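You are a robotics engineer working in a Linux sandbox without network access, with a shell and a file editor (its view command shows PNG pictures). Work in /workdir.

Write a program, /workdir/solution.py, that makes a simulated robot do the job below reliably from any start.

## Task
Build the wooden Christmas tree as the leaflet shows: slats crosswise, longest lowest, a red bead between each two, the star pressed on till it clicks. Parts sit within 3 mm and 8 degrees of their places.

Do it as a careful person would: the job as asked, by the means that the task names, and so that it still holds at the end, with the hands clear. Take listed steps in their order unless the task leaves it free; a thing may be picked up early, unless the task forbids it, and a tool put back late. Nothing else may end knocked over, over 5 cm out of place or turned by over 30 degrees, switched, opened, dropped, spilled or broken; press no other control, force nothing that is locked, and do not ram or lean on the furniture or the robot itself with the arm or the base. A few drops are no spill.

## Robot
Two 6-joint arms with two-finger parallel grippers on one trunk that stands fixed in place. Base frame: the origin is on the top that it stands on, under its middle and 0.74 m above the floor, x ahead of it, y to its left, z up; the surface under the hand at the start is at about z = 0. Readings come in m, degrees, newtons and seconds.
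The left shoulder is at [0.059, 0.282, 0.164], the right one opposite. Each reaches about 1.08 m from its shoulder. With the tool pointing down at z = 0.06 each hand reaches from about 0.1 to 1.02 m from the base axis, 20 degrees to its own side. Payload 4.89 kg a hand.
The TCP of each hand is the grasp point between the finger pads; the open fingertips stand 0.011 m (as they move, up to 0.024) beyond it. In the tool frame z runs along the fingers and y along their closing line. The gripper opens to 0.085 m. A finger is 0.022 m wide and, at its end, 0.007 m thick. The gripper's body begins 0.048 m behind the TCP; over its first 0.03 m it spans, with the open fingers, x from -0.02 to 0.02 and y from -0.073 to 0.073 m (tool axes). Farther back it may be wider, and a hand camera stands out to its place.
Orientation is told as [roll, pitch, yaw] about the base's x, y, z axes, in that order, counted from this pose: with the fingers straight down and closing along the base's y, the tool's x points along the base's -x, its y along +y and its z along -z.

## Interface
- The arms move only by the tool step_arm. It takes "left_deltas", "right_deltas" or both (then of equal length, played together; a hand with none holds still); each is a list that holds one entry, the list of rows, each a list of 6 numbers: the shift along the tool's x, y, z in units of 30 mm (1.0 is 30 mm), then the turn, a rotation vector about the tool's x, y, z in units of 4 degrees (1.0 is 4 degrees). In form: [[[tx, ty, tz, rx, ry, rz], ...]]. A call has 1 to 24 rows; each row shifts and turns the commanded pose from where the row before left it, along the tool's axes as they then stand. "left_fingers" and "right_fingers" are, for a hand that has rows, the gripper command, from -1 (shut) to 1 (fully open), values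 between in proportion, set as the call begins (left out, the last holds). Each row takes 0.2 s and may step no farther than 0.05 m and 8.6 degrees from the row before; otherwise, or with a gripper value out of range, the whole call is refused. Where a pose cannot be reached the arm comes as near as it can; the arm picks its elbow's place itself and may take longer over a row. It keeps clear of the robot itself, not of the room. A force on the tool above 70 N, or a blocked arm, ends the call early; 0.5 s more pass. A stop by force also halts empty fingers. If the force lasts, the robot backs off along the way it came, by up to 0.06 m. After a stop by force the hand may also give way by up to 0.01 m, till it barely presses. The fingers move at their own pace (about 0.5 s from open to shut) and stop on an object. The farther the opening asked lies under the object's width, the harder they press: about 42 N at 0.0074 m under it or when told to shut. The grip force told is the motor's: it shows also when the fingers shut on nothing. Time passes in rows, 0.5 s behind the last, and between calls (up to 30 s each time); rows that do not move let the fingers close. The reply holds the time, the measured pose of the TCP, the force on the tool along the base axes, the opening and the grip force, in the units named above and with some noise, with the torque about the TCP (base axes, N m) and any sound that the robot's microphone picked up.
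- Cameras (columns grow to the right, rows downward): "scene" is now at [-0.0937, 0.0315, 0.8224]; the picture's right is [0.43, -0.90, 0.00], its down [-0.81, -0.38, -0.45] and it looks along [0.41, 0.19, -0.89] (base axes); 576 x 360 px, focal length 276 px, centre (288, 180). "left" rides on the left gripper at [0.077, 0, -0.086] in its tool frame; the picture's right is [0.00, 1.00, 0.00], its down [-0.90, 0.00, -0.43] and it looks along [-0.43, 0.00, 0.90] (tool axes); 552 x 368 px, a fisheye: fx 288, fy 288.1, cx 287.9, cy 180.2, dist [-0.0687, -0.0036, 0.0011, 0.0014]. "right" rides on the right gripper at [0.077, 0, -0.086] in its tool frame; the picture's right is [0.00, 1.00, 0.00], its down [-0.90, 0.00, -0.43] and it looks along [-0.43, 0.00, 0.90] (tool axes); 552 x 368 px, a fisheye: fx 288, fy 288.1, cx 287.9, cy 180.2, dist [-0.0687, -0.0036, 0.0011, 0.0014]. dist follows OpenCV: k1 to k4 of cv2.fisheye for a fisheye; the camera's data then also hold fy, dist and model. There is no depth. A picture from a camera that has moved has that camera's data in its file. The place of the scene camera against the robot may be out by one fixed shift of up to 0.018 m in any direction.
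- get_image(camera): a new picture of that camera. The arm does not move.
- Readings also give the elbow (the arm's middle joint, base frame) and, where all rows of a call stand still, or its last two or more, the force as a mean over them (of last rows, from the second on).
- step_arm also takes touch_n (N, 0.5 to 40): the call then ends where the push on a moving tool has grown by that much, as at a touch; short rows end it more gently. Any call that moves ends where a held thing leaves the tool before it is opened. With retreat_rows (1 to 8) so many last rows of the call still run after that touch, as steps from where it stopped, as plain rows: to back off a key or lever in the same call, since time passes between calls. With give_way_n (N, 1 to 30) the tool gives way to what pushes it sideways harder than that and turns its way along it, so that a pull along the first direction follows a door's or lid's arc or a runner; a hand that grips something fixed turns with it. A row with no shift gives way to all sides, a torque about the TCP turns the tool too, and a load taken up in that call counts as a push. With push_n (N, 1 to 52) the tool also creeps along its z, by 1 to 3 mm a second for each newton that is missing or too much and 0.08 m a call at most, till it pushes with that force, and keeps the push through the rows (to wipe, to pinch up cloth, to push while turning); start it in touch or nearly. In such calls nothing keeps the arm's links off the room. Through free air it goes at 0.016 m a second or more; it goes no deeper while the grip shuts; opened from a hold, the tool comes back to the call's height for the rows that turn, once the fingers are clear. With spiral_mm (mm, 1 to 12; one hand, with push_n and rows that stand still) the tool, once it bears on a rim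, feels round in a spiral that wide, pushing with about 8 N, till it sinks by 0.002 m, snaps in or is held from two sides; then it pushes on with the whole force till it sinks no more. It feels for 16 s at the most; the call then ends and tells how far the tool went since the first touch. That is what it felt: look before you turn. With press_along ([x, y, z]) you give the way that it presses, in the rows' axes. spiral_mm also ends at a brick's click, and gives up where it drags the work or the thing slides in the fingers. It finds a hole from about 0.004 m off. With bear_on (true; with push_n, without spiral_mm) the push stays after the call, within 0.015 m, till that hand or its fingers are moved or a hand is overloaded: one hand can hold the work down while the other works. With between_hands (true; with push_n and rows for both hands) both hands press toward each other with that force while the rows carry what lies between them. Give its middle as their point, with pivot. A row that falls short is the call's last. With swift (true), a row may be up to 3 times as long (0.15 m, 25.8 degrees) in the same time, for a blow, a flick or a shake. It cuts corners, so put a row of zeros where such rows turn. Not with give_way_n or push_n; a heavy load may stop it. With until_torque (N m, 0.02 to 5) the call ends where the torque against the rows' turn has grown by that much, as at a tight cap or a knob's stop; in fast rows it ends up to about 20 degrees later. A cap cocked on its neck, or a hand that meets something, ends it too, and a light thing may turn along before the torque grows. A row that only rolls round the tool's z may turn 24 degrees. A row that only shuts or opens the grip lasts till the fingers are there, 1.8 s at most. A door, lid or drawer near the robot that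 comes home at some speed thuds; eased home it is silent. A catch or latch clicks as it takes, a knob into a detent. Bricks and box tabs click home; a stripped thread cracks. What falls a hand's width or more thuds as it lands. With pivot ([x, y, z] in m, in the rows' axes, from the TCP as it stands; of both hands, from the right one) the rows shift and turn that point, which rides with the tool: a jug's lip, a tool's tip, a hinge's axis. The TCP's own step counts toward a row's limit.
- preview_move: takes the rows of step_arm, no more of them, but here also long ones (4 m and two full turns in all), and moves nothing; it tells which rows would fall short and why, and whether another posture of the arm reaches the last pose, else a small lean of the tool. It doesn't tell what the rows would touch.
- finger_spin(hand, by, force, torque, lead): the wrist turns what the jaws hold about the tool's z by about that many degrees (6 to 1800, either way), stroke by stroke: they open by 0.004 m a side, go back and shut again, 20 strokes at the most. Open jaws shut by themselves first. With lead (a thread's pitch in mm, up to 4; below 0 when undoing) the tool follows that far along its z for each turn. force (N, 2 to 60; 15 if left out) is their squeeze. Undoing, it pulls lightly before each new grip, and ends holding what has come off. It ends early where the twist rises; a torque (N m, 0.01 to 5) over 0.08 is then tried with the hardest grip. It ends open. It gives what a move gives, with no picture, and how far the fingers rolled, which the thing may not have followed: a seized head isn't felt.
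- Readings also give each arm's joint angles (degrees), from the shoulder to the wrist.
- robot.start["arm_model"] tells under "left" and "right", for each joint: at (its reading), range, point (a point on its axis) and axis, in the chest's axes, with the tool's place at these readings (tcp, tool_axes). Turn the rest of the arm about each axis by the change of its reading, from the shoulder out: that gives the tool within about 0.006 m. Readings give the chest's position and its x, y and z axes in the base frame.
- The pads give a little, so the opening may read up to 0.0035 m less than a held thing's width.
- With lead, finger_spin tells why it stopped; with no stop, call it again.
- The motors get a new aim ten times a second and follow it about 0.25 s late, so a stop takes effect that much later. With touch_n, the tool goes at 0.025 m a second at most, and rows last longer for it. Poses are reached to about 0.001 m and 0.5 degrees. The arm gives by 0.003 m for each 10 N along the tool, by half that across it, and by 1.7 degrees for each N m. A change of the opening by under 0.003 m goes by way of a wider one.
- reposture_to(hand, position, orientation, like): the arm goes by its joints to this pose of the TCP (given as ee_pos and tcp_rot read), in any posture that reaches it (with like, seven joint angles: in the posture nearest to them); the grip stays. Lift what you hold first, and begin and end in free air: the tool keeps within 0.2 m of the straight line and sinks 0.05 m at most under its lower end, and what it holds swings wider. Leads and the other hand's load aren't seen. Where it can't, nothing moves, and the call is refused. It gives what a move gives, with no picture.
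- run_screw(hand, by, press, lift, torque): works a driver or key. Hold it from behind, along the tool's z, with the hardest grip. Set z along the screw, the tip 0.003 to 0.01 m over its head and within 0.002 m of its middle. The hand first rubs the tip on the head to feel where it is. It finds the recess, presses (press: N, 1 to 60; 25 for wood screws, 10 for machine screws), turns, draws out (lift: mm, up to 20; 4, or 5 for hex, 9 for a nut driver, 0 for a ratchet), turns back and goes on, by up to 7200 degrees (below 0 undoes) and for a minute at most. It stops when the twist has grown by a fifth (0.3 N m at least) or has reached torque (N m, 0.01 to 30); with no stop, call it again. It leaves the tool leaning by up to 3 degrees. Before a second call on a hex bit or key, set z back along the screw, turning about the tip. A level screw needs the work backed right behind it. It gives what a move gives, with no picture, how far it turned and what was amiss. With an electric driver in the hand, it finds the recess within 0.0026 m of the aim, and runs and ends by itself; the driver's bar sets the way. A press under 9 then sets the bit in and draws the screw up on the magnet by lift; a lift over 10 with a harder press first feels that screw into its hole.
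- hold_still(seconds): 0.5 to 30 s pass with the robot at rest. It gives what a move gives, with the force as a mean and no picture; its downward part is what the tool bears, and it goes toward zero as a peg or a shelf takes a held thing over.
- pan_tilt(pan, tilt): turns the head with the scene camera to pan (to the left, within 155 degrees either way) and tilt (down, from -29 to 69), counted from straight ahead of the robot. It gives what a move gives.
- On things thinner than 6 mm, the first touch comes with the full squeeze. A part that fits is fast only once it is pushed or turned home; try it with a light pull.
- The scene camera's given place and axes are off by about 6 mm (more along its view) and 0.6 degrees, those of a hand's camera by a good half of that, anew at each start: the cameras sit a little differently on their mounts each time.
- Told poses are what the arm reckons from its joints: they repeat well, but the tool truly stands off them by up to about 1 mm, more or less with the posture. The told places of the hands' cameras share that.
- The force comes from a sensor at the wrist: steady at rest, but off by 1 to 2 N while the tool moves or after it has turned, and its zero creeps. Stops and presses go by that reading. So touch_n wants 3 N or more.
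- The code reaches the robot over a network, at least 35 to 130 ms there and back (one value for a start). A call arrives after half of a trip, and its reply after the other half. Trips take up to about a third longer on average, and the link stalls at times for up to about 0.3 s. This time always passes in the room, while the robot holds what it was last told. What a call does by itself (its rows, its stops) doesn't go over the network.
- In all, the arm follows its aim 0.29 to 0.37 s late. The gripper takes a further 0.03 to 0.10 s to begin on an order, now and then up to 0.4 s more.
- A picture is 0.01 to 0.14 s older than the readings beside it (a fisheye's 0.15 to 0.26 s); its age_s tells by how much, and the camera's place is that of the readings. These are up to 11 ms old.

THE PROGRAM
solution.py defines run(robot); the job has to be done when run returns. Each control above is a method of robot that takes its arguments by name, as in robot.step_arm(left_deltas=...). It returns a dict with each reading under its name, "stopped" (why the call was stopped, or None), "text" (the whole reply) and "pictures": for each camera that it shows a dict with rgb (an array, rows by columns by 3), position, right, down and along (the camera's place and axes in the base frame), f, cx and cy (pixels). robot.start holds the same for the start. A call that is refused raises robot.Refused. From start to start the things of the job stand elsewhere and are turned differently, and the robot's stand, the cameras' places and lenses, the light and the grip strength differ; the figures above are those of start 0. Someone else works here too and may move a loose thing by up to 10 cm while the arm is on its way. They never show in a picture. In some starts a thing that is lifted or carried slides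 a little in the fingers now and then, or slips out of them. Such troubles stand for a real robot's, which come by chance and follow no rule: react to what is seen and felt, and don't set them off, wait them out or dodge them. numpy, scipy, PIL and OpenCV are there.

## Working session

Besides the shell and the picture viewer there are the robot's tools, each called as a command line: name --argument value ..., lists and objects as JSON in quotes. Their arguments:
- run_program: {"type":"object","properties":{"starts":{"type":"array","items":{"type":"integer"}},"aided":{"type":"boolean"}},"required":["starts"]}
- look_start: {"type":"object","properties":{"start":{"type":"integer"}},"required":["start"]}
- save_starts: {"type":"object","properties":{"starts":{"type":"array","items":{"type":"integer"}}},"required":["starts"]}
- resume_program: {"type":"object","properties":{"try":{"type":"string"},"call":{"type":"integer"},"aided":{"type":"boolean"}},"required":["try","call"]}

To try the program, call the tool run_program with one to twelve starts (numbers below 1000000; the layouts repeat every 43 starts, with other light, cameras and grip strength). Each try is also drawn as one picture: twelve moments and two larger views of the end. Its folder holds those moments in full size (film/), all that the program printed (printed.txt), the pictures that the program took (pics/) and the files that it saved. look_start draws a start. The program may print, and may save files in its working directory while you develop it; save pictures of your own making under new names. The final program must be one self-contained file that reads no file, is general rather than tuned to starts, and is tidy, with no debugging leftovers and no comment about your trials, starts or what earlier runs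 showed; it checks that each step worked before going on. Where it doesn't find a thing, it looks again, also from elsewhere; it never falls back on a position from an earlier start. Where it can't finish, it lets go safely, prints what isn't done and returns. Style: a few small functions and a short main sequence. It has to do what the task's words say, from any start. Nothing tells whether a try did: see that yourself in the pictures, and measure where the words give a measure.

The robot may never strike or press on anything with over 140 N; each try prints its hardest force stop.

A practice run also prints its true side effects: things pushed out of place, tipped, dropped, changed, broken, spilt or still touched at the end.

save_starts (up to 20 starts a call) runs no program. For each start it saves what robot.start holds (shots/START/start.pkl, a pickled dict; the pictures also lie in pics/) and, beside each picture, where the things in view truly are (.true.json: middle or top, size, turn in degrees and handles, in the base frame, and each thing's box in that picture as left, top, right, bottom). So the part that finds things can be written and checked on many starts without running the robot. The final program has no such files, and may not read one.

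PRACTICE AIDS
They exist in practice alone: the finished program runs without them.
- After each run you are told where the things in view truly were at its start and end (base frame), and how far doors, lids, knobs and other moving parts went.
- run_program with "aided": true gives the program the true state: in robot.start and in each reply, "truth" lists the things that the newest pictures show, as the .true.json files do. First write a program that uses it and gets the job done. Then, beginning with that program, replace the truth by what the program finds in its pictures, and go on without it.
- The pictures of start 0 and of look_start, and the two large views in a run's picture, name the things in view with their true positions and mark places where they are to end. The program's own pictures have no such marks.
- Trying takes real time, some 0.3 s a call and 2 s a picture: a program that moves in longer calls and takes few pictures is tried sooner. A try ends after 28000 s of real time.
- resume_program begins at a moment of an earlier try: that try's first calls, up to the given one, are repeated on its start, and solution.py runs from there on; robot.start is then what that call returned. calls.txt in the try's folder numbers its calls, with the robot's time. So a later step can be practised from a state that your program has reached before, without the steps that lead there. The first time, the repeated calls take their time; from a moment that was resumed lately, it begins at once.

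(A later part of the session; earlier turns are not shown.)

```bash
cd /workdir && ls -la . src dev runs && cat src/a_geometry.py src/b_shapes.py src/c_vision.py
```

```text
.:
total 36
drwxr-xr-x  8 agent agent 4096 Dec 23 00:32 .
drwxr-xr-x 22 root  root  4096 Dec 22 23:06 ..
drwxr-xr-x  2 agent agent 4096 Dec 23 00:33 dev
drwxr-xr-x  2 agent agent 4096 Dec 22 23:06 pics
drwxr-xr-x  6 agent agent 4096 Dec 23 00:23 runs
drwxr-xr-x 22 agent agent 4096 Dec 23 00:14 shots
-rw-r--r--  1 agent agent 2862 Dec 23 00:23 solution.py
drwxr-xr-x  2 agent agent 4096 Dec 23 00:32 src
drwxr-xr-x  3 agent agent 4096 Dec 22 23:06 start0

dev:
total 10268
drwxr-xr-x 2 agent agent    4096 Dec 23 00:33 .
drwxr-xr-x 8 agent agent    4096 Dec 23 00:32 ..
-rw-r--r-- 1 agent agent 2046527 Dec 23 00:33 a.png
-rw-r--r-- 1 agent agent 1628053 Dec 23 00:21 b.png
-rw-r--r-- 1 agent agent 1248720 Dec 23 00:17 c.png
-rw-r--r-- 1 agent agent    2189 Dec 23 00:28 cam.py
-rw-r--r-- 1 agent agent    1046 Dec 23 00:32 dbg.py
-rw-r--r-- 1 agent agent    2475 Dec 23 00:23 kin.py
-rw-r--r-- 1 agent agent    1789 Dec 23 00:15 lib0.py
-rw-r--r-- 1 agent agent    1831 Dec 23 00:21 m1.py
-rw-r--r-- 1 agent agent     906 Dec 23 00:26 m2.py
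-rw-r--r-- 1 agent agent    1866 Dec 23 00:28 m3.py
-rw-r--r-- 1 agent agent     908 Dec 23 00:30 m4.py
-rw-r--r-- 1 agent agent     932 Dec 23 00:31 m5.py
-rw-r--r-- 1 agent agent    1044 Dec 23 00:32 t1.py
-rw-r--r-- 1 agent agent    1692 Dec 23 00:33 t2.py
-rw-r--r-- 1 agent agent     794 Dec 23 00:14 tab.py
-rw-r--r-- 1 agent agent     738 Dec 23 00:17 tile.py
-rw-r--r-- 1 agent agent 2757583 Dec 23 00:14 tile0.png
-rw-r--r-- 1 agent agent 2762831 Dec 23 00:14 tile1.png

runs:
total 24
drwxr-xr-x 6 agent agent 4096 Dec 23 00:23 .
drwxr-xr-x 8 agent agent 4096 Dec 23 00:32 ..
drwxr-xr-x 3 agent agent 4096 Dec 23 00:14 002_start1
drwxr-xr-x 4 agent agent 4096 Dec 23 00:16 003_start1
drwxr-xr-x 4 agent agent 4096 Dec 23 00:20 004_start1
drwxr-xr-x 4 agent agent 4096 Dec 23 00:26 005_start1

src:
total 28
drwxr-xr-x 2 agent agent 4096 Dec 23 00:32 .
drwxr-xr-x 8 agent agent 4096 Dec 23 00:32 ..
-rw-r--r-- 1 agent agent 2245 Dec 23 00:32 a_geometry.py
-rw-r--r-- 1 agent agent 5411 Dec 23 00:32 b_shapes.py
-rw-r--r-- 1 agent agent 7621 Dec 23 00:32 c_vision.py
"""Builds the wooden slat tree: slats and beads threaded on the post, the star clicked on.

Poses are 4x4 matrices in the base frame; lengths are in metres and angles in degrees.
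"""
import itertools

import cv2
import numpy as np
from scipy.optimize import minimize
from scipy.spatial import ConvexHull
from scipy.spatial.transform import Rotation

UP = np.array([0.0, 0.0, 1.0])


class Trouble(Exception):
    """A step did not work out."""


# ---------------------------------------------------------------- poses

def frame(at=(0, 0, 0), yaw=0.0, pitch=0.0, roll=0.0):
    pose = np.eye(4)
    pose[:3, :3] = Rotation.from_euler("xyz", [roll, pitch, yaw], degrees=True).as_matrix()
    pose[:3, 3] = at
    return pose


DOWN = frame(pitch=180)


def tool_pose(at, heading=0.0, tilt=0.0):
    """The camera is behind the fingers, which lean forward by tilt from straight down."""
    return frame(at, heading, -tilt) @ DOWN


def twist(step):
    """The pose for a shift and a rotation vector (degrees)."""
    pose = np.eye(4)
    pose[:3, :3] = Rotation.from_rotvec(step[3:], degrees=True).as_matrix()
    pose[:3, 3] = step[:3]
    return pose


def between(first, second):
    """The shift and rotation vector from one pose to another, in the axes of the first."""
    change = inverse(first) @ second
    return np.r_[change[:3, 3], Rotation.from_matrix(change[:3, :3]).as_rotvec(degrees=True)]


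def inverse(pose):
    return np.linalg.inv(pose)


def apply(pose, points):
    return np.asarray(points) @ pose[:3, :3].T + pose[:3, 3]


def shifted(pose, by):
    return frame(by) @ pose


def raised(pose, by):
    return shifted(pose, by * UP)


def apart(first, second):
    return np.linalg.norm(first[:3, 3] - second[:3, 3])


def yaw_of(pose):
    return np.degrees(np.arctan2(pose[1, 0], pose[0, 0]))


def line(first, second, step=0.015, turn=5.0):
    """Poses on the straight way from first (left out) to second."""
    change = between(first, second)
    count = int(max(np.linalg.norm(change[:3]) / step, np.linalg.norm(change[3:]) / turn)) + 1
    return [first @ twist(change * (k + 1) / count) for k in range(count)]


def unit(vectors):
    return vectors / (np.linalg.norm(vectors, axis=-1, keepdims=True) + 1e-12)


# ---------------------------------------------------------------- shapes of the things

class Solid:
    """A convex piece of one colour."""

    def __init__(self, colour, corners):
        self.colour = colour
        self.corners = np.array(corners, float)
        hull = ConvexHull(self.corners)
        self.planes = np.unique(hull.equations.round(7), axis=0)
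        self.edges = {tuple(sorted(set(hull.simplices[i]) & set(hull.simplices[j])))
                      for i, near in enumerate(hull.neighbors) for j in near
                      if hull.equations[i, :3] @ hull.equations[j, :3] < 0.9999}
        self._marks = None

    def marks(self):
        """Points along the edges, and the edges' directions there."""
        if self._marks is None:
            points, tangents = [], []
            for first, second in (self.corners[list(edge)] for edge in sorted(self.edges)):
                length = np.linalg.norm(second - first)
                count = int(np.clip(length / 0.0015, 1, 40))
                points += [first + (second - first) * (k + 0.5) / count for k in range(count)]
                tangents += [(second - first) / length] * count
            self._marks = np.array(points), np.array(tangents)
        return self._marks

    def distance_along(self, origin, rays):
        """How far each ray goes till it enters the piece; infinite where it misses."""
        slope = rays @ self.planes[:, :3].T + 1e-15
        crossing = -(self.planes[:, :3] @ origin + self.planes[:, 3]) / slope
        enter = np.where(slope < 0, crossing, 0).max(1)
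        leave = np.where(slope > 0, crossing, np.inf).min(1)
        return np.where(enter < leave, enter, np.inf)


def corners(xs, ys, zs):
    return list(itertools.product(xs, ys, zs))


def ring(radius, z, sides=32):
    angles = np.arange(sides) * 2 * np.pi / sides
    return [(radius * np.cos(a), radius * np.sin(a), z) for a in angles]


def square(half, z):
    return corners((-half, half), (-half, half), (z,))


SLAT_LENGTHS = (0.24, 0.2, 0.165, 0.13, 0.095)
SLAT_WIDTH, SLAT_HEIGHT = 0.036, 0.013
BEAD_WIDTH, BEAD_HEIGHT = 0.033, 0.0213
STAR_THICKNESS, STAR_MIDDLE, STAR_RADIUS = 0.012, 0.046, 0.034
LOG_RADIUS, LOG_TOP, COLLAR_TOP, POST_TOP, PEG_TOP = 0.078, 0.04, 0.065, 0.2165, 0.228
POST_HALF = 0.006
LEAFLET_WIDTH, LEAFLET_LENGTH, LEAFLET_LEAN = 0.42, 0.305, 30.0


def slat_shape(length):
    """A green body with a pointed white tip at each end; the origin is in the middle of the hole."""
    ys, zs = (-SLAT_WIDTH / 2, SLAT_WIDTH / 2), (-SLAT_HEIGHT / 2, SLAT_HEIGHT / 2)
    half = length / 2
    body = Solid("green", corners((0.024 - half, half - 0.024), ys, zs))
    return [body] + [Solid("white", corners((end * (half - 0.024), end * (half - 0.016)), ys, zs)
                           + corners((end * half,), (0,), zs)) for end in (-1, 1)]


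def bead_shape():
    return [Solid("red", ring(BEAD_WIDTH / 2, -BEAD_HEIGHT / 2) + ring(BEAD_WIDTH / 2, BEAD_HEIGHT / 2))]


def star_shape():
    """Five points in the x-z plane on a round socket; the origin is at the socket's mouth."""
    def spoke(radius, angle):
        angle = np.radians(angle)
        return corners((radius * np.sin(angle),), (-STAR_THICKNESS / 2, STAR_THICKNESS / 2),
                       (STAR_MIDDLE + radius * np.cos(angle),))
    points = [Solid("gold", spoke(0, 0) + spoke(0.016, a - 36) + spoke(0.016, a + 36) + spoke(STAR_RADIUS, a))
              for a in range(0, 360, 72)]
    return points + [Solid("gold", ring(0.014, 0) + ring(0.014, 0.013) + ring(0.006, 0.022)),
                     Solid("gold", ring(0.006, 0.022, 12) + ring(0.006, 0.034, 12))]


def stand_shape():
    """The log slice with its collar, square post and round peg; the origin is on the table."""
    return [Solid("bark", ring(LOG_RADIUS + 0.002, 0) + ring(LOG_RADIUS + 0.002, LOG_TOP - 0.0004)),
            Solid("log", ring(LOG_RADIUS, LOG_TOP - 0.0001, 96) + ring(LOG_RADIUS, LOG_TOP, 96)),
            Solid("bark", ring(0.014, LOG_TOP, 16) + ring(0.014, COLLAR_TOP, 16)),
            Solid("post", square(POST_HALF, COLLAR_TOP) + square(POST_HALF, 0.14)),
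            Solid("post", square(POST_HALF, 0.14) + square(POST_HALF, 0.185)),
            Solid("post", square(POST_HALF, 0.185) + square(POST_HALF, POST_TOP - 0.004) + square(0.0045, POST_TOP)),
            Solid("post", ring(0.003, POST_TOP, 16) + ring(0.003, PEG_TOP - 0.003, 16) + ring(0.002, PEG_TOP, 16))]


def finger_reach(gap):
    """How far the fingertips stand beyond the TCP; the fingers swing on links as they shut."""
    return np.sqrt(0.0571 ** 2 - (gap / 2 - 0.005) ** 2) - 0.0324


def hand_shape(gap):
    """The parts of the gripper that its own camera sees, in the tool frame."""
    tip, half = finger_reach(gap), gap / 2
    shape = [Solid("hand", corners((-0.021, 0.021), (-0.035, 0.035), (-0.09, -0.044)))]
    for side in (-1, 1):
        shape.append(Solid("pad", corners((-0.011, 0.011), (side * half, side * (half + 0.0068)), (tip - 0.0375, tip))))
        shape.append(Solid("hand", corners((-0.012, 0.012), (side * (half + 0.0065), side * (half + 0.014)),
                                           (tip - 0.04, tip - 0.001))))
        links = [(half - 0.002, tip - 0.036), (half + 0.032, tip - 0.036), (0.072, -0.09), (0.005, -0.075)]
        shape.append(Solid("hand", [(x, side * y, z) for x in (-0.017, 0.017) for y, z in links]))
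    return shape


# ---------------------------------------------------------------- seeing

def ramp(value, low, high):
    return np.clip((value - low) / (high - low), 0, 1)


def likeness(colour, rgb):
    """How much pixels look like a colour, from 0 to 1. The bare table is (1, 1, 1)."""
    r, g, b = np.moveaxis(rgb + 0.02, -1, 0)
    if colour == "green":
        return ramp(g / np.maximum(r, b), 1.06, 1.26)
    if colour == "red":
        return ramp(r / g, 1.3, 1.7) * ramp(r * b / g ** 2, 1.1, 1.4)
    if colour == "gold":
        return ramp(g / b, 1.6, 2.2) * ramp(r / g, 0.9, 1.05)
    if colour == "post":
        return ramp(r / b, 1.5, 1.9) * ramp(r / g, 2.0, 1.7) * ramp(r / g, 1.1, 1.25)
    if colour == "log":
        return ramp(r / b, 1.15, 1.3) * ramp(r / g, 1.35, 1.22) * ramp(g, 0.3, 0.55)
    return ramp(g, 0.95, 0.45)


class View:
    """One picture of a hand camera, with the camera's pose and the hand that stands in it."""

    def __init__(self, picture, camera, hand, white):
        self.lens = picture
        self.camera, self.hand = camera, hand
        self.rgb = (cv2.GaussianBlur(picture["rgb"].astype(np.float32), (0, 0), 0.6) / white).astype(np.float32)
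        self.lit = cv2.erode(np.uint8(self.off_axis(np.stack(np.indices(self.rgb.shape[:2])[::-1], -1)) < 0.93),
                             np.ones((5, 5)), borderValue=0)

    def off_axis(self, pixels):
        return np.linalg.norm(self.centred(pixels), axis=-1)

    def centred(self, pixels):
        return (pixels - np.array([self.lens["cx"], self.lens["cy"]])) / (self.lens["f"], self.lens["fy"])

    def bend(self, angle):
        return 1 + sum(k * angle ** (2 * n + 2) for n, k in enumerate(self.lens["dist"]))

    def project(self, points):
        local = apply(inverse(self.camera), points)
        angle = np.arctan2(np.linalg.norm(local[..., :2], axis=-1), local[..., 2])[..., None]
        flat = unit(local[..., :2]) * angle * self.bend(np.minimum(angle, 1.5))
        return flat * (self.lens["f"], self.lens["fy"]) + (self.lens["cx"], self.lens["cy"])

    def rays(self, pixels):
        radius = angle = self.off_axis(pixels)[..., None]
        for _ in range(5):
            angle = radius / self.bend(angle)
        return np.concatenate([unit(self.centred(pixels)) * np.sin(angle), np.cos(angle)], -1) @ self.camera[:3, :3].T

    def on_level(self, pixels, z):
        rays, origin = self.rays(pixels), self.camera[:3, 3]
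        return origin + rays * ((z - origin[2]) / np.minimum(rays[..., 2], -1e-3))[..., None]

    def sample(self, image, pixels):
        pixels = np.float32(pixels)
        return cv2.remap(image, pixels[..., 0], pixels[..., 1], cv2.INTER_LINEAR)

    def shows(self, pixels):
        return self.sample(self.lit, pixels[None])[0] > 0 if len(pixels) else np.zeros(0, bool)

    def first_hit(self, rays, scene):
        """For each ray, the colour that it meets first and the number of that thing in the scene."""
        nearest, owner = np.full(len(rays), np.inf), np.full(len(rays), -1)
        colour = np.full(len(rays), "", "U5")
        for number, (shape, pose) in enumerate(scene):
            origin, local = apply(inverse(pose), self.camera[:3, 3]), rays @ pose[:3, :3]
            for solid in shape:
                distance = solid.distance_along(origin, local)
                closer = distance < nearest
                nearest[closer], colour[closer], owner[closer] = distance[closer], solid.colour, number
        return colour, owner

    def outline(self, shape, pose, colour, around):
        """The shape's edge points that should show as a border of the colour, and their outward normals."""
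        marks = [solid.marks() for solid in shape if solid.colour == colour]
        points, tangents = (np.vstack(column) for column in zip(*marks))
        keep = self.shows(self.project(apply(pose, points)))
        points, tangents = points[keep], tangents[keep]
        place = apply(pose, points)
        sight = place - self.camera[:3, 3]
        aside = 2e-5 * unit(np.cross(sight, tangents @ pose[:3, :3].T))
        scene = [(shape, pose), self.hand, *around]
        (left, left_of), (right, right_of) = (self.first_hit(unit(sight + k * aside), scene) for k in (1, -1))
        on_left = (left == colour) & (left_of == 0) & (right != colour)
        on_right = (right == colour) & (right_of == 0) & (left != colour)
        keep = (on_left | on_right) & ~np.isin(np.where(on_left, right, left), ("hand", "pad"))
        along = unit(self.project(place + 1e-4 * tangents @ pose[:3, :3].T) - self.project(place))
        normals = along[:, ::-1] * (1, -1)
        outward = self.project(place + aside * np.where(on_left, -1, 1)[:, None]) - self.project(place)
        return points[keep], (normals * np.sign((normals * outward).sum(1))[:, None])[keep]

    def border(self, pixels, normals, colour, reach):
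        """How far along each normal the colour really ends, in pixels; NaN where it is not seen to."""
        if not len(pixels):
            return np.zeros(0)
        steps = np.arange(-reach - 2.5, reach + 2.75, 0.5)
        probes = pixels[:, None] + steps[:, None] * normals[:, None]
        strip = self.sample(self.rgb, probes)
        like = likeness(colour, strip)
        slope = np.linalg.norm(strip[:, 2:] - strip[:, :-2], axis=-1)[:, 3:-3]
        drop = (like[:, :-8] - like[:, 8:]) * (self.sample(self.lit, probes)[:, 4:-4] > 0)
        before, here, after = slope[:, :-2], slope[:, 1:-1], slope[:, 2:]
        steps, drop = steps[5:-5], drop[:, 1:-1]
        score = (here >= before) * (here > after) * (drop > 0.25) * drop * np.sqrt(here) / (1 + 2 * (steps / reach) ** 2)
        best = np.arange(len(pixels)), score.argmax(1)
        between_steps = 0.25 * (after - before)[best] / np.maximum((2 * here - before - after)[best], 1e-6)
        return np.where(score[best] > 0.04, steps[best[1]] + between_steps, np.nan)


def fit(shape, colours, pose, views, leeway, around=(), reaches=(12, 6, 3, 2)):
    """Moves a shape till its outline lies on the borders in the pictures.

    Leeway is how far it is likely to be off, along and about its own axes. Gives the pose and
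    the share of the outline that was found.
    """
    leeway = np.array(leeway, float)
    free = np.flatnonzero(leeway)
    state, found = np.zeros(6), 0.0
    for reach in reaches:
        now, marks = pose @ twist(state), []
        for view, colour in itertools.product(views, colours):
            points, normals = view.outline(shape, now, colour, around)
            pixels = view.project(apply(now, points))
            marks.append((view, points, normals, (pixels * normals).sum(1) + view.border(pixels, normals, colour, reach)))

        def misses(trial):
            at = pose @ twist(trial)
            return np.concatenate([(view.project(apply(at, points)) * normals).sum(1) - seen
                                   for view, points, normals, seen in marks])

        for _ in range(4):
            miss = misses(state)
            seen = np.isfinite(miss)
            if seen.sum() < 8:
                return now, 0.0
            slopes = np.array([misses(state + 1e-3 * np.diag(leeway)[k]) - miss for k in free]).T[seen] * 1e3
            weight = 0.2 / (1 + (miss[seen] / (0.3 * reach)) ** 2)
            step = np.linalg.solve((slopes.T * weight) @ slopes + np.eye(len(free)),
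                                   (slopes.T * weight) @ miss[seen] + state[free] / leeway[free])
            state[free] -= step * leeway[free]
        found = np.mean(np.abs(np.nan_to_num(misses(state), nan=9)) < 1.2)
    return pose @ twist(state), found
```

```bash
cd /workdir && cat dev/kin.py dev/dbg.py dev/t2.py dev/lib0.py dev/cam.py dev/tile.py
```

```text
import numpy as np
from scipy.spatial.transform import Rotation as Rot
R0=np.diag([-1.,1,-1]); Z=np.array([0,0,1.])
def rpy(r,p,y): return Rot.from_euler('xyz',[r,p,y],degrees=True).as_matrix()@R0
def ik(s,p,R,flip=1):
    B=np.array([0.06,0.42*s,0.164]); t=R[:,2]; W3=p-0.242*t; d=W3-B; r=np.hypot(d[0],d[1])
    if r<0.134: return None
    ph=np.arctan2(d[1],d[0])+s*np.arcsin(0.134/r); f=np.array([np.cos(ph),np.sin(ph),0]); n=s*np.cross(f,Z)
    w=np.cross(n,t)*s*flip; w/=np.linalg.norm(w); W2=W3-0.1*w
    a,b=(W2-B)@f,W2[2]-B[2]; c=(a*a+b*b-0.425**2-0.392**2)/(2*0.425*0.392)
    if abs(c)>1: return None
    q3=np.arccos(c); q2=np.arctan2(a,b)-np.arctan2(0.392*np.sin(q3),0.425+0.392*c)
    q4=(np.degrees(q2+q3-np.arctan2(w@f,w[2]))+90+76)%360-76
    q6=np.arctan2(np.cross(-w,R[:,0])@(-s*t),-w@R[:,0])
    q=np.array([-s*np.degrees(ph),np.degrees(q2),np.degrees(q3),q4,flip*np.degrees(np.arccos(n@t)),np.degrees(q6)])
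    u=np.sin(q2)*f+np.cos(q2)*Z; v=np.sin(q2+q3)*f+np.cos(q2+q3)*Z
    S=B+0.138*n; E=S+0.425*u; E2=E-0.131*n; W1=W2-0.127*n
    T=lambda x,y,z: p+R@np.array([x,y,z])
    caps=dict(base=(B-0.1*Z,B+0.02*Z,0.06),shoulder=(S-0.1*n,S+0.02*n,0.06),upper=(S,S+0.4*u,0.05),elbow=(E2+0.02*n,E2+0.14*n,0.055),
      fore=(E2+0.01*v,E2+0.39*v,0.038),w1=(W1-0.02*n,W1+0.12*n,0.04),w2a=(W2-0.01*w,W2+0.11*w,0.04),w2b=(W3-0.02*t,W3+0.06*t,0.04),
      grip=(T(0,0,-0.17),T(0,0,-0.11),0.04),fing=(T(0,-0.055,-0.07),T(0,0.055,-0.07),0.02),fing2=(T(0,-0.055,-0.03),T(0,0.055,-0.03),0.02),tips=(T(0,-0.045,0.0),T(0,0.045,0.0),0.012),cam=(T(0.083,0,-0.095),T(0.04,0,-0.12),0.018),box=(T(-0.04,0,-0.09),T(-0.04,0,-0.11),0.02))
    return q,caps
def capdist(A,B):
    t=np.linspace(0,1,41)[:,None]; P=A[0]+t*(A[1]-A[0]); d=B[1]-B[0]
    k=np.clip((P-B[0])@d/(d@d),0,1)[:,None]
    return np.linalg.norm(P-B[0]-k*d,axis=1).min()-A[2]-B[2]
def pairs(caps):
    out={}
    for a in ['base','shoulder','upper','fore']:
        for b in ['w1','w2a','w2b','grip','fing','fing2','tips','cam','box']:
            if a=='fore' and b in('w1','w2a'): continue
            out[a+'-'+b]=capdist(caps[a],caps[b])
    return sorted(out.items(),key=lambda x:x[1])
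if __name__=='__main__':
    for s,p,o in [(-1,[0.3469,0.0712,0.1177],[2.2,-29.1,88.9]),(1,[0.4505,0.4792,0.3802],[-0.2,-0.1,0]),(-1,[0.3302,-0.2331,0.092],[-0.2,-23,20.2]),(-1,[0.3641,-0.2203,0.1239],[0.4,-33.7,21.4])]:
        q,c=ik(s,np.array(p),rpy(*o)); print(q.round(1),[(k,round(v,3)) for k,v in pairs(c)[:3]])
def draw(view,shape,colours,pose,around=(),scale=2,crop=None,reach=2):
    im=np.uint8(np.clip(view.rgb[:,:,::-1]*190,0,255)); im=cv2.resize(im,None,fx=scale,fy=scale,interpolation=cv2.INTER_CUBIC); allp=[]
    for c in colours:
        P,N=view.outline(shape,pose,c,around); px=view.project(apply(pose,P)); o=view.border(px,N,c,reach); allp.append(px)
        for p,k in zip(px,o):
            cv2.circle(im,tuple(np.int32(((p+0.5)*scale-0.5)*16)),12,(255,255,0) if abs(k)<1.2 else (255,0,255),-1,cv2.LINE_AA,4)
    if crop:
        allp=np.vstack(allp)
        c=np.int32((allp.min(0)+allp.max(0))/2*scale) if len(allp) else np.array(im.shape[1::-1])//2
        im=cv2.getRectSubPix(im,crop,(float(c[0]),float(c[1])))
    return im
MOUNT0=np.eye(4); MOUNT0[:3,:3]=Rotation.from_matrix(np.array([[0,1,0],[-0.9037,0,-0.4282],[-0.4282,0,0.9037]]).T).as_matrix(); MOUNT0[:3,3]=[0.0766,0,-0.0866]
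def told(p):
    T=np.eye(4); T[:3,:3]=Rotation.from_matrix(np.array([p['right'],p['down'],p['along']]).T).as_matrix(); T[:3,3]=p['position']; return T
import sys,pickle,time; sys.path.insert(0,'dev')
for f in ['src/a_geometry.py','src/b_shapes.py','src/c_vision.py','dev/dbg.py']: exec(open(f).read())
from tile import tile
np.set_printoptions(suppress=True,precision=2,linewidth=200)
V=[]
for s in range(20):
    d=pickle.load(open(f'shots/{s}/start.pkl','rb'))
    for h in('left','right'):
        p=d['pictures'][h]; w=np.median(p['rgb'][200:320,220:360].reshape(-1,3),0)
        V.append((View(p,MOUNT0,([],np.eye(4)),w),d[h+'_finger_gap']))
print([g for v,g in V])
def shape(gap,rad,dt,dy,wx):
    hs=[k for k in hand_shape(gap) if k.colour!='pad']; tip=finger_reach(gap)+dt; half=gap/2+dy
    prof=[(sx*(wx-rad+rad*np.cos(a)),tip-rad+rad*np.sin(a)) for sx in(-1,1) for a in np.radians([0,22.5,45,67.5,90])]+[(-wx,tip-0.0375),(wx,tip-0.0375)]
    for side in(-1,1): hs.append(Solid('pad',[(x,side*y,z) for x,z in prof for y in(half,half+0.0068)]))
    return [Solid(k.colour,apply(inverse(MOUNT0),k.corners)) for k in hs]
def ev(par,show=False):
    X=[];ims=[];E=[]
    for v,g in V[:40 if show else 16]:
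        cs=shape(g,*par); T,q=fit(cs,['pad'],MOUNT0,[v],[.002]*3+[.3]*3,reaches=(20,10,5,3,2)); x=between(T,MOUNT0); x[:3]*=1000; X.append(np.r_[x,q])
        P,N=v.outline(cs,T,'pad',()); o=v.border(v.project(apply(T,P)),N,'pad',3); E.append(np.minimum(np.abs(o[np.isfinite(o)]),1.5).mean())
        if show and len(ims)<8: ims.append(draw(v,cs,['pad'],T,scale=3,crop=(900,330)))
    X=np.array(X); print(np.array(par)*1000,'err %.3f'%np.median(E),np.median(X,0),X.std(0))
    if show: tile(ims,2,'dev/a.png')
for rad in [0.002,0.003,0.004,0.005,0.006]:
  for wx in [0.011,0.0105]:
    ev((rad,0,0,wx))
ev((0.004,0,0,0.011),True)
import numpy as np, cv2, pickle
from scipy.spatial.transform import Rotation as Rot
R0=np.diag([-1.,1,-1])
def rpy(r,p,y): return Rot.from_euler('xyz',[r,p,y],degrees=True).as_matrix()@R0
class Bot:
    def __init__(s,robot):
        s.r=robot; s.last=robot.start; s.cmd={h:s.pose(h) for h in('left','right')}; s.log=[]
    def pose(s,h): return np.array(s.last[h+'_ee_pos']),rpy(*s.last[h+'_tcp_rot'])
    def rows(s,h,p,R,step=0.03,turn=8):
        p0,Ra=s.cmd[h]; p=np.array(p,float)
        rv=Rot.from_matrix(Ra.T@R).as_rotvec()
        n=max(1,int(np.ceil(max(np.linalg.norm(p-p0)/step,np.degrees(np.linalg.norm(rv))/turn))))
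        out=[]
        for i in range(n):
            Ri=Ra@Rot.from_rotvec(rv*i/n).as_matrix()
            out.append(list(map(float,np.r_[Ri.T@(p-p0)/n/0.03,np.degrees(rv)/n/4])))
        return out
    def go(s,h,p,R,step=0.03,fingers=None,**kw):
        rows=s.rows(h,p,R,step)
        for i in range(0,len(rows),24):
            a={h+'_deltas':[rows[i:i+24]]}
            if fingers is not None: a[h+'_fingers']=fingers
            s.last=s.r.step_arm(**a,**kw)
            if s.last['stopped']: break
        s.cmd[h]=(np.array(p,float),R)
        pm,Rm=s.pose(h)
        print('go',h,np.round(p,4),'err mm',np.round((pm-p)*1000,1),'deg',np.round(np.degrees(Rot.from_matrix(Rm@R.T).as_rotvec()),2),s.last['stopped'],'F',s.last[h+'_ft_force'],'gap',s.last[h+'_finger_gap'],'t',s.last['time'],list(s.last.get('pictures',{})))
        if s.last['stopped']: s.cmd[h]=s.pose(h); print(s.last['text'])
        return s.last
    def snap(s,cam,name):
        r=s.r.get_image(camera=cam)
        s.log.append((name,r)); 
        cv2.imwrite(name+'.png',r['pictures'][cam]['rgb'][:,:,::-1])
        pickle.dump(dict(r),open(name+'.pkl','wb'))
        return r
import numpy as np, cv2, pickle
from scipy.spatial.transform import Rotation as Rot
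R0=np.diag([-1.,1,-1])
def rpy(r,p,y): return Rot.from_euler('xyz',[r,p,y],degrees=True).as_matrix()@R0
def project(pic,P):
    Rc=np.array([pic['right'],pic['down'],pic['along']],float)
    q=(np.asarray(P,float)-pic['position'])@Rc.T
    if 'dist' not in pic: return q[...,:2]/q[...,2:]*pic['f']+[pic['cx'],pic['cy']]
    r=np.hypot(q[...,0],q[...,1])+1e-12; t=np.arctan2(r,q[...,2]); k=pic['dist']; t2=t*t
    d=t*(1+t2*(k[0]+t2*(k[1]+t2*(k[2]+t2*k[3]))))/r
    return np.stack([pic['f']*d*q[...,0]+pic['cx'],pic['fy']*d*q[...,1]+pic['cy']],-1)
def ortho(pic,o,u,v,ur,vr,res):
    U,V=np.meshgrid(np.arange(ur[0],ur[1],res),np.arange(vr[0],vr[1],res))
    P=np.array(o)+U[...,None]*np.array(u)+V[...,None]*np.array(v)
    m=project(pic,P).astype(np.float32)
    return cv2.remap(np.ascontiguousarray(pic['rgb'][:,:,::-1]),m[...,0],m[...,1],cv2.INTER_CUBIC)
def grid(im,ur,vr,res,step,gain=1):
    im=np.clip(im.astype(float)*gain,0,255).astype(np.uint8)
    o=im.copy()
    for a in np.arange(np.ceil(ur[0]/step)*step,ur[1],step):
        x=int(round((a-ur[0])/res)); cv2.line(o,(x,0),(x,im.shape[0]),(255,255,0),1); cv2.putText(im,'%d'%round(a*1000),(x+1,10),0,0.35,(0,255,255),1);cv2.putText(o,'%d'%round(a*1000),(x+1,10),0,0.35,(0,255,255),1)
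    for a in np.arange(np.ceil(vr[0]/step)*step,vr[1],step):
        y=int(round((a-vr[0])/res)); cv2.line(o,(0,y),(im.shape[1],y),(255,255,0),1); cv2.putText(im,'%d'%round(a*1000),(0,y-1),0,0.35,(0,255,255),1);cv2.putText(o,'%d'%round(a*1000),(0,y-1),0,0.35,(0,255,255),1)
    return cv2.addWeighted(im,0.7,o,0.3,0)
def load(p):
    r=pickle.load(open(p,'rb')); return r,list(r['pictures'].values())[0]
def ray(pic,uv):
    uv=np.atleast_2d(np.array(uv,float)); Rc=np.array([pic['right'],pic['down'],pic['along']],float)
    x=(uv[:,0]-pic['cx'])/pic['f']; y=(uv[:,1]-pic['cy'])/pic.get('fy',pic['f'])
    if 'dist' not in pic: return np.c_[x,y,np.ones(len(x))]@Rc
    d=np.hypot(x,y)+1e-12; t=d.copy(); k=pic['dist']
    for _ in range(10): t2=t*t; t=d/(1+t2*(k[0]+t2*(k[1]+t2*(k[2]+t2*k[3]))))
    return np.c_[np.sin(t)*x/d,np.sin(t)*y/d,np.cos(t)]@Rc
import sys,cv2,numpy as np
def tile(ims,cols,out,scale=1,flip=False):
    ims=[cv2.imread(i) if isinstance(i,str) else i for i in ims]
    if flip: ims=[i[::-1,::-1] for i in ims]
    h=max(i.shape[0] for i in ims); w=max(i.shape[1] for i in ims)
    ims=[cv2.copyMakeBorder(np.ascontiguousarray(i),0,h-i.shape[0],0,w-i.shape[1],0) for i in ims]
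    while len(ims)%cols: ims.append(np.zeros_like(ims[0]))
    im=np.vstack([np.hstack(ims[i:i+cols]) for i in range(0,len(ims),cols)])
    if scale!=1: im=cv2.resize(im,None,fx=scale,fy=scale,interpolation=cv2.INTER_CUBIC if scale>1 else cv2.INTER_AREA)
    cv2.imwrite(out,im)
if __name__=='__main__':
    tile(sys.argv[5:],int(sys.argv[2]),sys.argv[1],float(sys.argv[3]),int(sys.argv[4]))
```

View /workdir/start0/pics/000_scene.png

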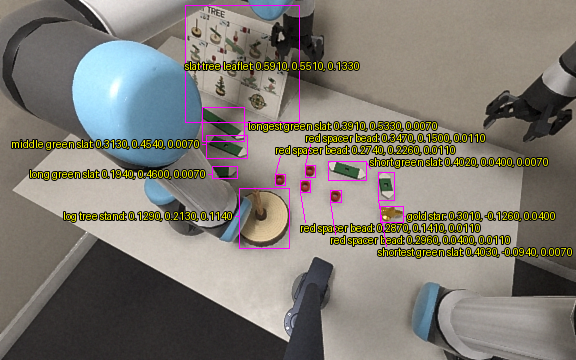

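```bash
cd /workdir && cat dev/tab.py && python dev/tab.py | head -60; ls runs/003_start1 runs/004_start1; cat shots/0/pics/000_scene.true.json | head -c 2500
```

```text
import json,pickle,glob,sys
import numpy as np, cv2
for s in range(20):
    T={}
    for c in ['scene','left','right']:
        for t in json.load(open(f'shots/{s}/pics/000_{c}.true.json'))['things']:
            T[(t['name'],tuple(t['centre']))]=t
    d=pickle.load(open(f'shots/{s}/start.pkl','rb'))
    print('start',s,d['left_ee_pos'],d['right_ee_pos'],d['head pan, tilt'],d['pictures']['scene']['position'],d['pictures']['scene']['f'], d['chest position'])
    for t in T.values(): print('   ',t['name'],t['centre'],t['size'],t['yaw'],t['tilt'])
ims=[pickle.load(open(f'shots/{s}/start.pkl','rb'))['pictures']['scene']['rgb'] for s in range(20)]
for k in range(2):
    a=ims[k*10:k*10+9]
    cv2.imwrite(f'dev/tile{k}.png',np.vstack([np.hstack(a[i*3:i*3+3]) for i in range(3)])[:,:,::-1])
start 0 [0.5124, 0.2821, 0.2717] [0.5126, -0.2818, 0.2715] [25.4, 63.3] [-0.0937  0.0315  0.8224] 275.6 [0.0, 0.0001, 0.1641]
    log tree stand [0.129, 0.213, 0.114] [0.164, 0.164, 0.228] 176.0 0
    longest green slat [0.391, 0.533, 0.007] [0.24, 0.036, 0.013] -101.0 0
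    red spacer bead [0.274, 0.226, 0.011] [0.033, 0.033, 0.021] -11.0 0
    long green slat [0.194, 0.46, 0.007] [0.2, 0.036, 0.013] -62.0 0
    red spacer bead [0.287, 0.141, 0.011] [0.033, 0.033, 0.021] -88.0 0
    middle green slat [0.313, 0.454, 0.007] [0.165, 0.036, 0.013] -90.0 0
    red spacer bead [0.347, 0.15, 0.011] [0.033, 0.033, 0.021] -91.0 0
    short green slat [0.402, 0.04, 0.007] [0.13, 0.036, 0.013] -85.0 0
    red spacer bead [0.296, 0.04, 0.011] [0.033, 0.033, 0.021] 139.0 0
    shortest green slat [0.403, -0.094, 0.007] [0.095, 0.036, 0.013] -153.0 0
    gold star [0.301, -0.126, 0.04] [0.065, 0.028, 0.08] -78.0 0
    slat tree leaflet [0.591, 0.551, 0.133] [0.42, 0.193, 0.265] -92.0 0
start 1 [0.5219, 0.206, 0.2628] [0.5433, -0.2436, 0.2592] [14.2, 59.3] [-0.0828  0.0196  0.8278] 242.0 [-0.0, -0.0, 0.1642]
    log tree stand [0.342, 0.15, 0.114] [0.164, 0.164, 0.228] 67.0 0
    longest green slat [0.424, 0.402, 0.007] [0.24, 0.036, 0.013] -91.0 0
    red spacer bead [0.225, -0.002, 0.011] [0.033, 0.033, 0.021] -154.0 0
    long green slat [0.288, 0.421, 0.007] [0.2, 0.036, 0.013] -90.0 0
    red spacer bead [0.247, -0.084, 0.011] [0.033, 0.033, 0.021] 177.0 0
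    middle green slat [0.357, 0.379, 0.007] [0.165, 0.036, 0.013] -92.0 0
    red spacer bead [0.49, 0.033, 0.011] [0.033, 0.033, 0.021] -102.0 0
    short green slat [0.482, -0.091, 0.007] [0.13, 0.036, 0.013] 33.0 0
    red spacer bead [0.322, -0.077, 0.011] [0.033, 0.033, 0.021] -62.0 0
    shortest green slat [0.457, -0.243, 0.007] [0.095, 0.036, 0.013] -106.0 0
    gold star [0.367, -0.219, 0.04] [0.065, 0.028, 0.08] -70.0 0
    slat tree leaflet [0.598, 0.479, 0.133] [0.42, 0.193, 0.265] -85.0 0
start 2 [0.48, 0.4097, 0.2696] [0.5423, -0.1437, 0.3194] [21.3, 62.7] [-0.0907  0.027   0.8233] 283.4 [0.0001, 0.0, 0.1638]
    log tree stand [0.216, 0.209, 0.114] [0.164, 0.164, 0.228] 31.0 0
    longest green slat [0.381, 0.468, 0.007] [0.24, 0.036, 0.013] -91.0 0
    red spacer bead [0.224, 0.053, 0.011] [0.033, 0.033, 0.021] 29.0 0
    long green slat [0.241, 0.488, 0.007] [0.2, 0.036, 0.013] -95.0 0
    red spacer bead [0.142, 0.051, 0.011] [0.033, 0.033, 0.021] -104.0 0
    middle green slat [0.307, 0.478, 0.007] [0.165, 0.036, 0.013] -86.0 0
    red spacer bead [0.377, 0.111, 0.011] [0.033, 0.033, 0.021] 112.0 0
    short green slat [0.416, -0.04, 0.007] [0.13, 0.036, 0.013] -60.0 0
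    red spacer bead [0.252, -0.066, 0.011] [0.033, 0.033, 0.021] -63.0 0
    shortest green slat [0.431, -0.2, 0.007] [0.095, 0.036, 0.013] -122.0 0
    gold star [0.249, -0.187, 0.04] [0.065, 0.028, 0.08] -56.0 0
    slat tree leaflet [0.542, 0.483, 0.133] [0.42, 0.193, 0.265] -93.0 0
start 3 [0.6297, 0.3276, 0.2692] [0.5333, -0.1736, 0.3538] [4.2, 59.9] [-0.0814  0.0057  0.8271] 235.4 [0.0, 0.0001, 0.164]
    log tree stand [0.396, 0.156, 0.114] [0.164, 0.164, 0.228] -102.0 0
    longest green slat [0.467, 0.406, 0.007] [0.24, 0.036, 0.013] -94.0 0
    red spacer bead [0.289, -0.013, 0.011] [0.033, 0.033, 0.021] -72.0 0
    long green slat [0.178, 0.343, 0.007] [0.2, 0.036, 0.013] 92.0 0
    red spacer bead [0.414, -0.031, 0.011] [0.033, 0.033, 0.021] -95.0 0
    middle green slat [0.35, 0.404, 0.007] [0.165, 0.036, 0.013] 72.0 0
    red spacer bead [0.358, -0.009, 0.011] [0.033, 0.033, 0.021] -88.0 0
    short green slat [0.517, -0.031, 0.007] [0.13, 0.036, 0.013] 103.0 0
    red spacer bead [0.352, -0.067, 0.011] [0.033, 0.033, 0.021] -100.0 0
    shortest green slat [0.338, -0.261, 0.007] [0.095, 0.036, 0.013] 177.0 0
    gold star [0.254, -0.188, 0.04] [0.065, 0.028, 0.08] -136.0 0
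    slat tree leaflet [0.619, 0.385, 0.133] [0.42, 0.193, 0.265] -94.0 0
start 4 [0.5815, 0.2181, 0.2834] [0.5995, -0.2344, 0.3438] [7.3, 60.5] [-0.0828  0.01    0.8263] 234.1 [-0.0001, -0.0001, 0.1639]
    log tree stand [0.365, 0.149, 0.114] [0.164, 0.164, 0.228] 145.0 0
    longest green slat [0.434, 0.428, 0.007] [0.24, 0.036, 0.013] -97.0 0
    red spacer bead [0.174, 0.108, 0.011] [0.033, 0.033, 0.021] -90.0 0
    long green slat [0.208, 0.281, 0.007] [0.2, 0.036, 0.013] -86.0 0
    red spacer bead [0.311, -0.137, 0.011] [0.033, 0.033, 0.021] -121.0 0
    middle green slat [0.323, 0.377, 0.007] [0.165, 0.036, 0.013] -113.0 0
    red spacer bead [0.303, -0.005, 0.011] [0.033, 0.033, 0.021] 148.0 0
runs/003_start1:
bead0.pkl
bead0.png
calls.txt
film
film.png
leaf0.pkl
leaf0.png
leaf1.pkl
leaf1.png
leaf2.pkl
leaf2.png
leaf3.pkl
leaf3.png
leaf4.pkl
leaf4.png
leaf5.pkl
leaf5.png
leaf6.pkl
leaf6.png
pics
post0.pkl
post0.png
post1.pkl
post1.png
post2.pkl
post2.png
post3.pkl
post3.png
post4.pkl
post4.png
printed.txt
slat0.pkl
slat0.png
solution.py
star0.pkl
star0.png
star1.pkl
star1.png
star2.pkl
star2.png

runs/004_start1:
calls.txt
film
film.png
hand0.pkl
hand0.png
hand1.pkl
hand1.png
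hand2.pkl
hand2.png
hand3.pkl
hand3.png
hi0.pkl
hi0.png
hi1.pkl
hi1.png
hi2.pkl
hi2.png
hi3.pkl
hi3.png
hi4.pkl
hi4.png
pics
printed.txt
side0.pkl
side0.png
side1.pkl
side1.png
side2.pkl
side2.png
side3.pkl
side3.png
side4.pkl
side4.png
solution.py
star0.pkl
star0.png
star1.pkl
star1.png
top0.pkl
top0.png
top1.pkl
top1.png
top2.pkl
top2.png
top3.pkl
top3.png
top4.pkl
top4.png
{"time_s": 0.0, "things": [{"name": "log tree stand", "centre": [0.129, 0.213, 0.114], "size": [0.164, 0.164, 0.228], "yaw": 176.0, "tilt": 0, "foot_top_z": [0.0, 0.228], "box": [239, 188, 289, 248]}, {"name": "longest green slat", "centre": [0.391, 0.533, 0.007], "size": [0.24, 0.036, 0.013], "yaw": -101.0, "tilt": 0, "foot_top_z": [0.0, 0.013], "box": [202, 107, 244, 141]}, {"name": "red spacer bead", "centre": [0.274, 0.226, 0.011], "size": [0.033, 0.033, 0.021], "yaw": -11.0, "tilt": 0, "foot_top_z": [0.0, 0.021], "box": [275, 174, 285, 185]}, {"name": "long green slat", "centre": [0.194, 0.46, 0.007], "size": [0.2, 0.036, 0.013], "yaw": -62.0, "tilt": 0, "foot_top_z": [0.0, 0.013], "box": [212, 166, 237, 178]}, {"name": "red spacer bead", "centre": [0.287, 0.141, 0.011], "size": [0.033, 0.033, 0.021], "yaw": -88.0, "tilt": 0, "foot_top_z": [0.0, 0.021], "box": [300, 180, 310, 192]}, {"name": "middle green slat", "centre": [0.313, 0.454, 0.007], "size": [0.165, 0.036, 0.013], "yaw": -90.0, "tilt": 0, "foot_top_z": [0.0, 0.013], "box": [206, 135, 247, 158]}, {"name": "red spacer bead", "centre": [0.347, 0.15, 0.011], "size": [0.033, 0.033, 0.021], "yaw": -91.0, "tilt": 0, "foot_top_z": [0.0, 0.021], "box": [305, 165, 315, 177]}, {"name": "short green slat", "centre": [0.402, 0.04, 0.007], "size": [0.13, 0.036, 0.013], "yaw": -85.0, "tilt": 0, "foot_top_z": [0.0, 0.013], "box": [328, 161, 366, 180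]}, {"name": "red spacer bead", "centre": [0.296, 0.04, 0.011], "size": [0.033, 0.033, 0.021], "yaw": 139.0, "tilt": 0, "foot_top_z": [0.0, 0.021], "box": [330, 190, 341, 202]}, {"name": "shortest green slat", "centre": [0.403, -0.094, 0.007], "size": [0.095, 0.036, 0.013], "yaw": -153.0, "tilt": 0, "foot_top_z": [0.0, 0.013], "box": [378, 172, 394, 200]}, {"name": "gold star", "centre": [0.301, -0.126, 0.04], "size": [0.065, 0.028, 0.08], "yaw": -78.0, "tilt": 0, "foot_top_z": [0.0, 0.08], "box": [380, 206, 403, 222]}, {"name": "slat tree leaflet", "centre": [0.591, 0.551, 0.133], "size": [0.42, 0.193, 0.265], "yaw": -92.0, "tilt": 0, "foot_top_z": [0.0, 0.265], "box": [185, 5, 299, 122]}]}Traceback (most recent call last):
  File "/workdir/dev/tab.py", line 10, in <module>
    for t in T.values(): print('   ',t['name'],t['centre'],t['size'],t['yaw'],t['tilt'])
                         ~~~~~^^^^^^^^^^^^^^^^^^^^^^^^^^^^^^^^^^^^^^^^^^^^^^^^^^^^^^^^^^
BrokenPipeError: [Errno 32] Broken pipe
```

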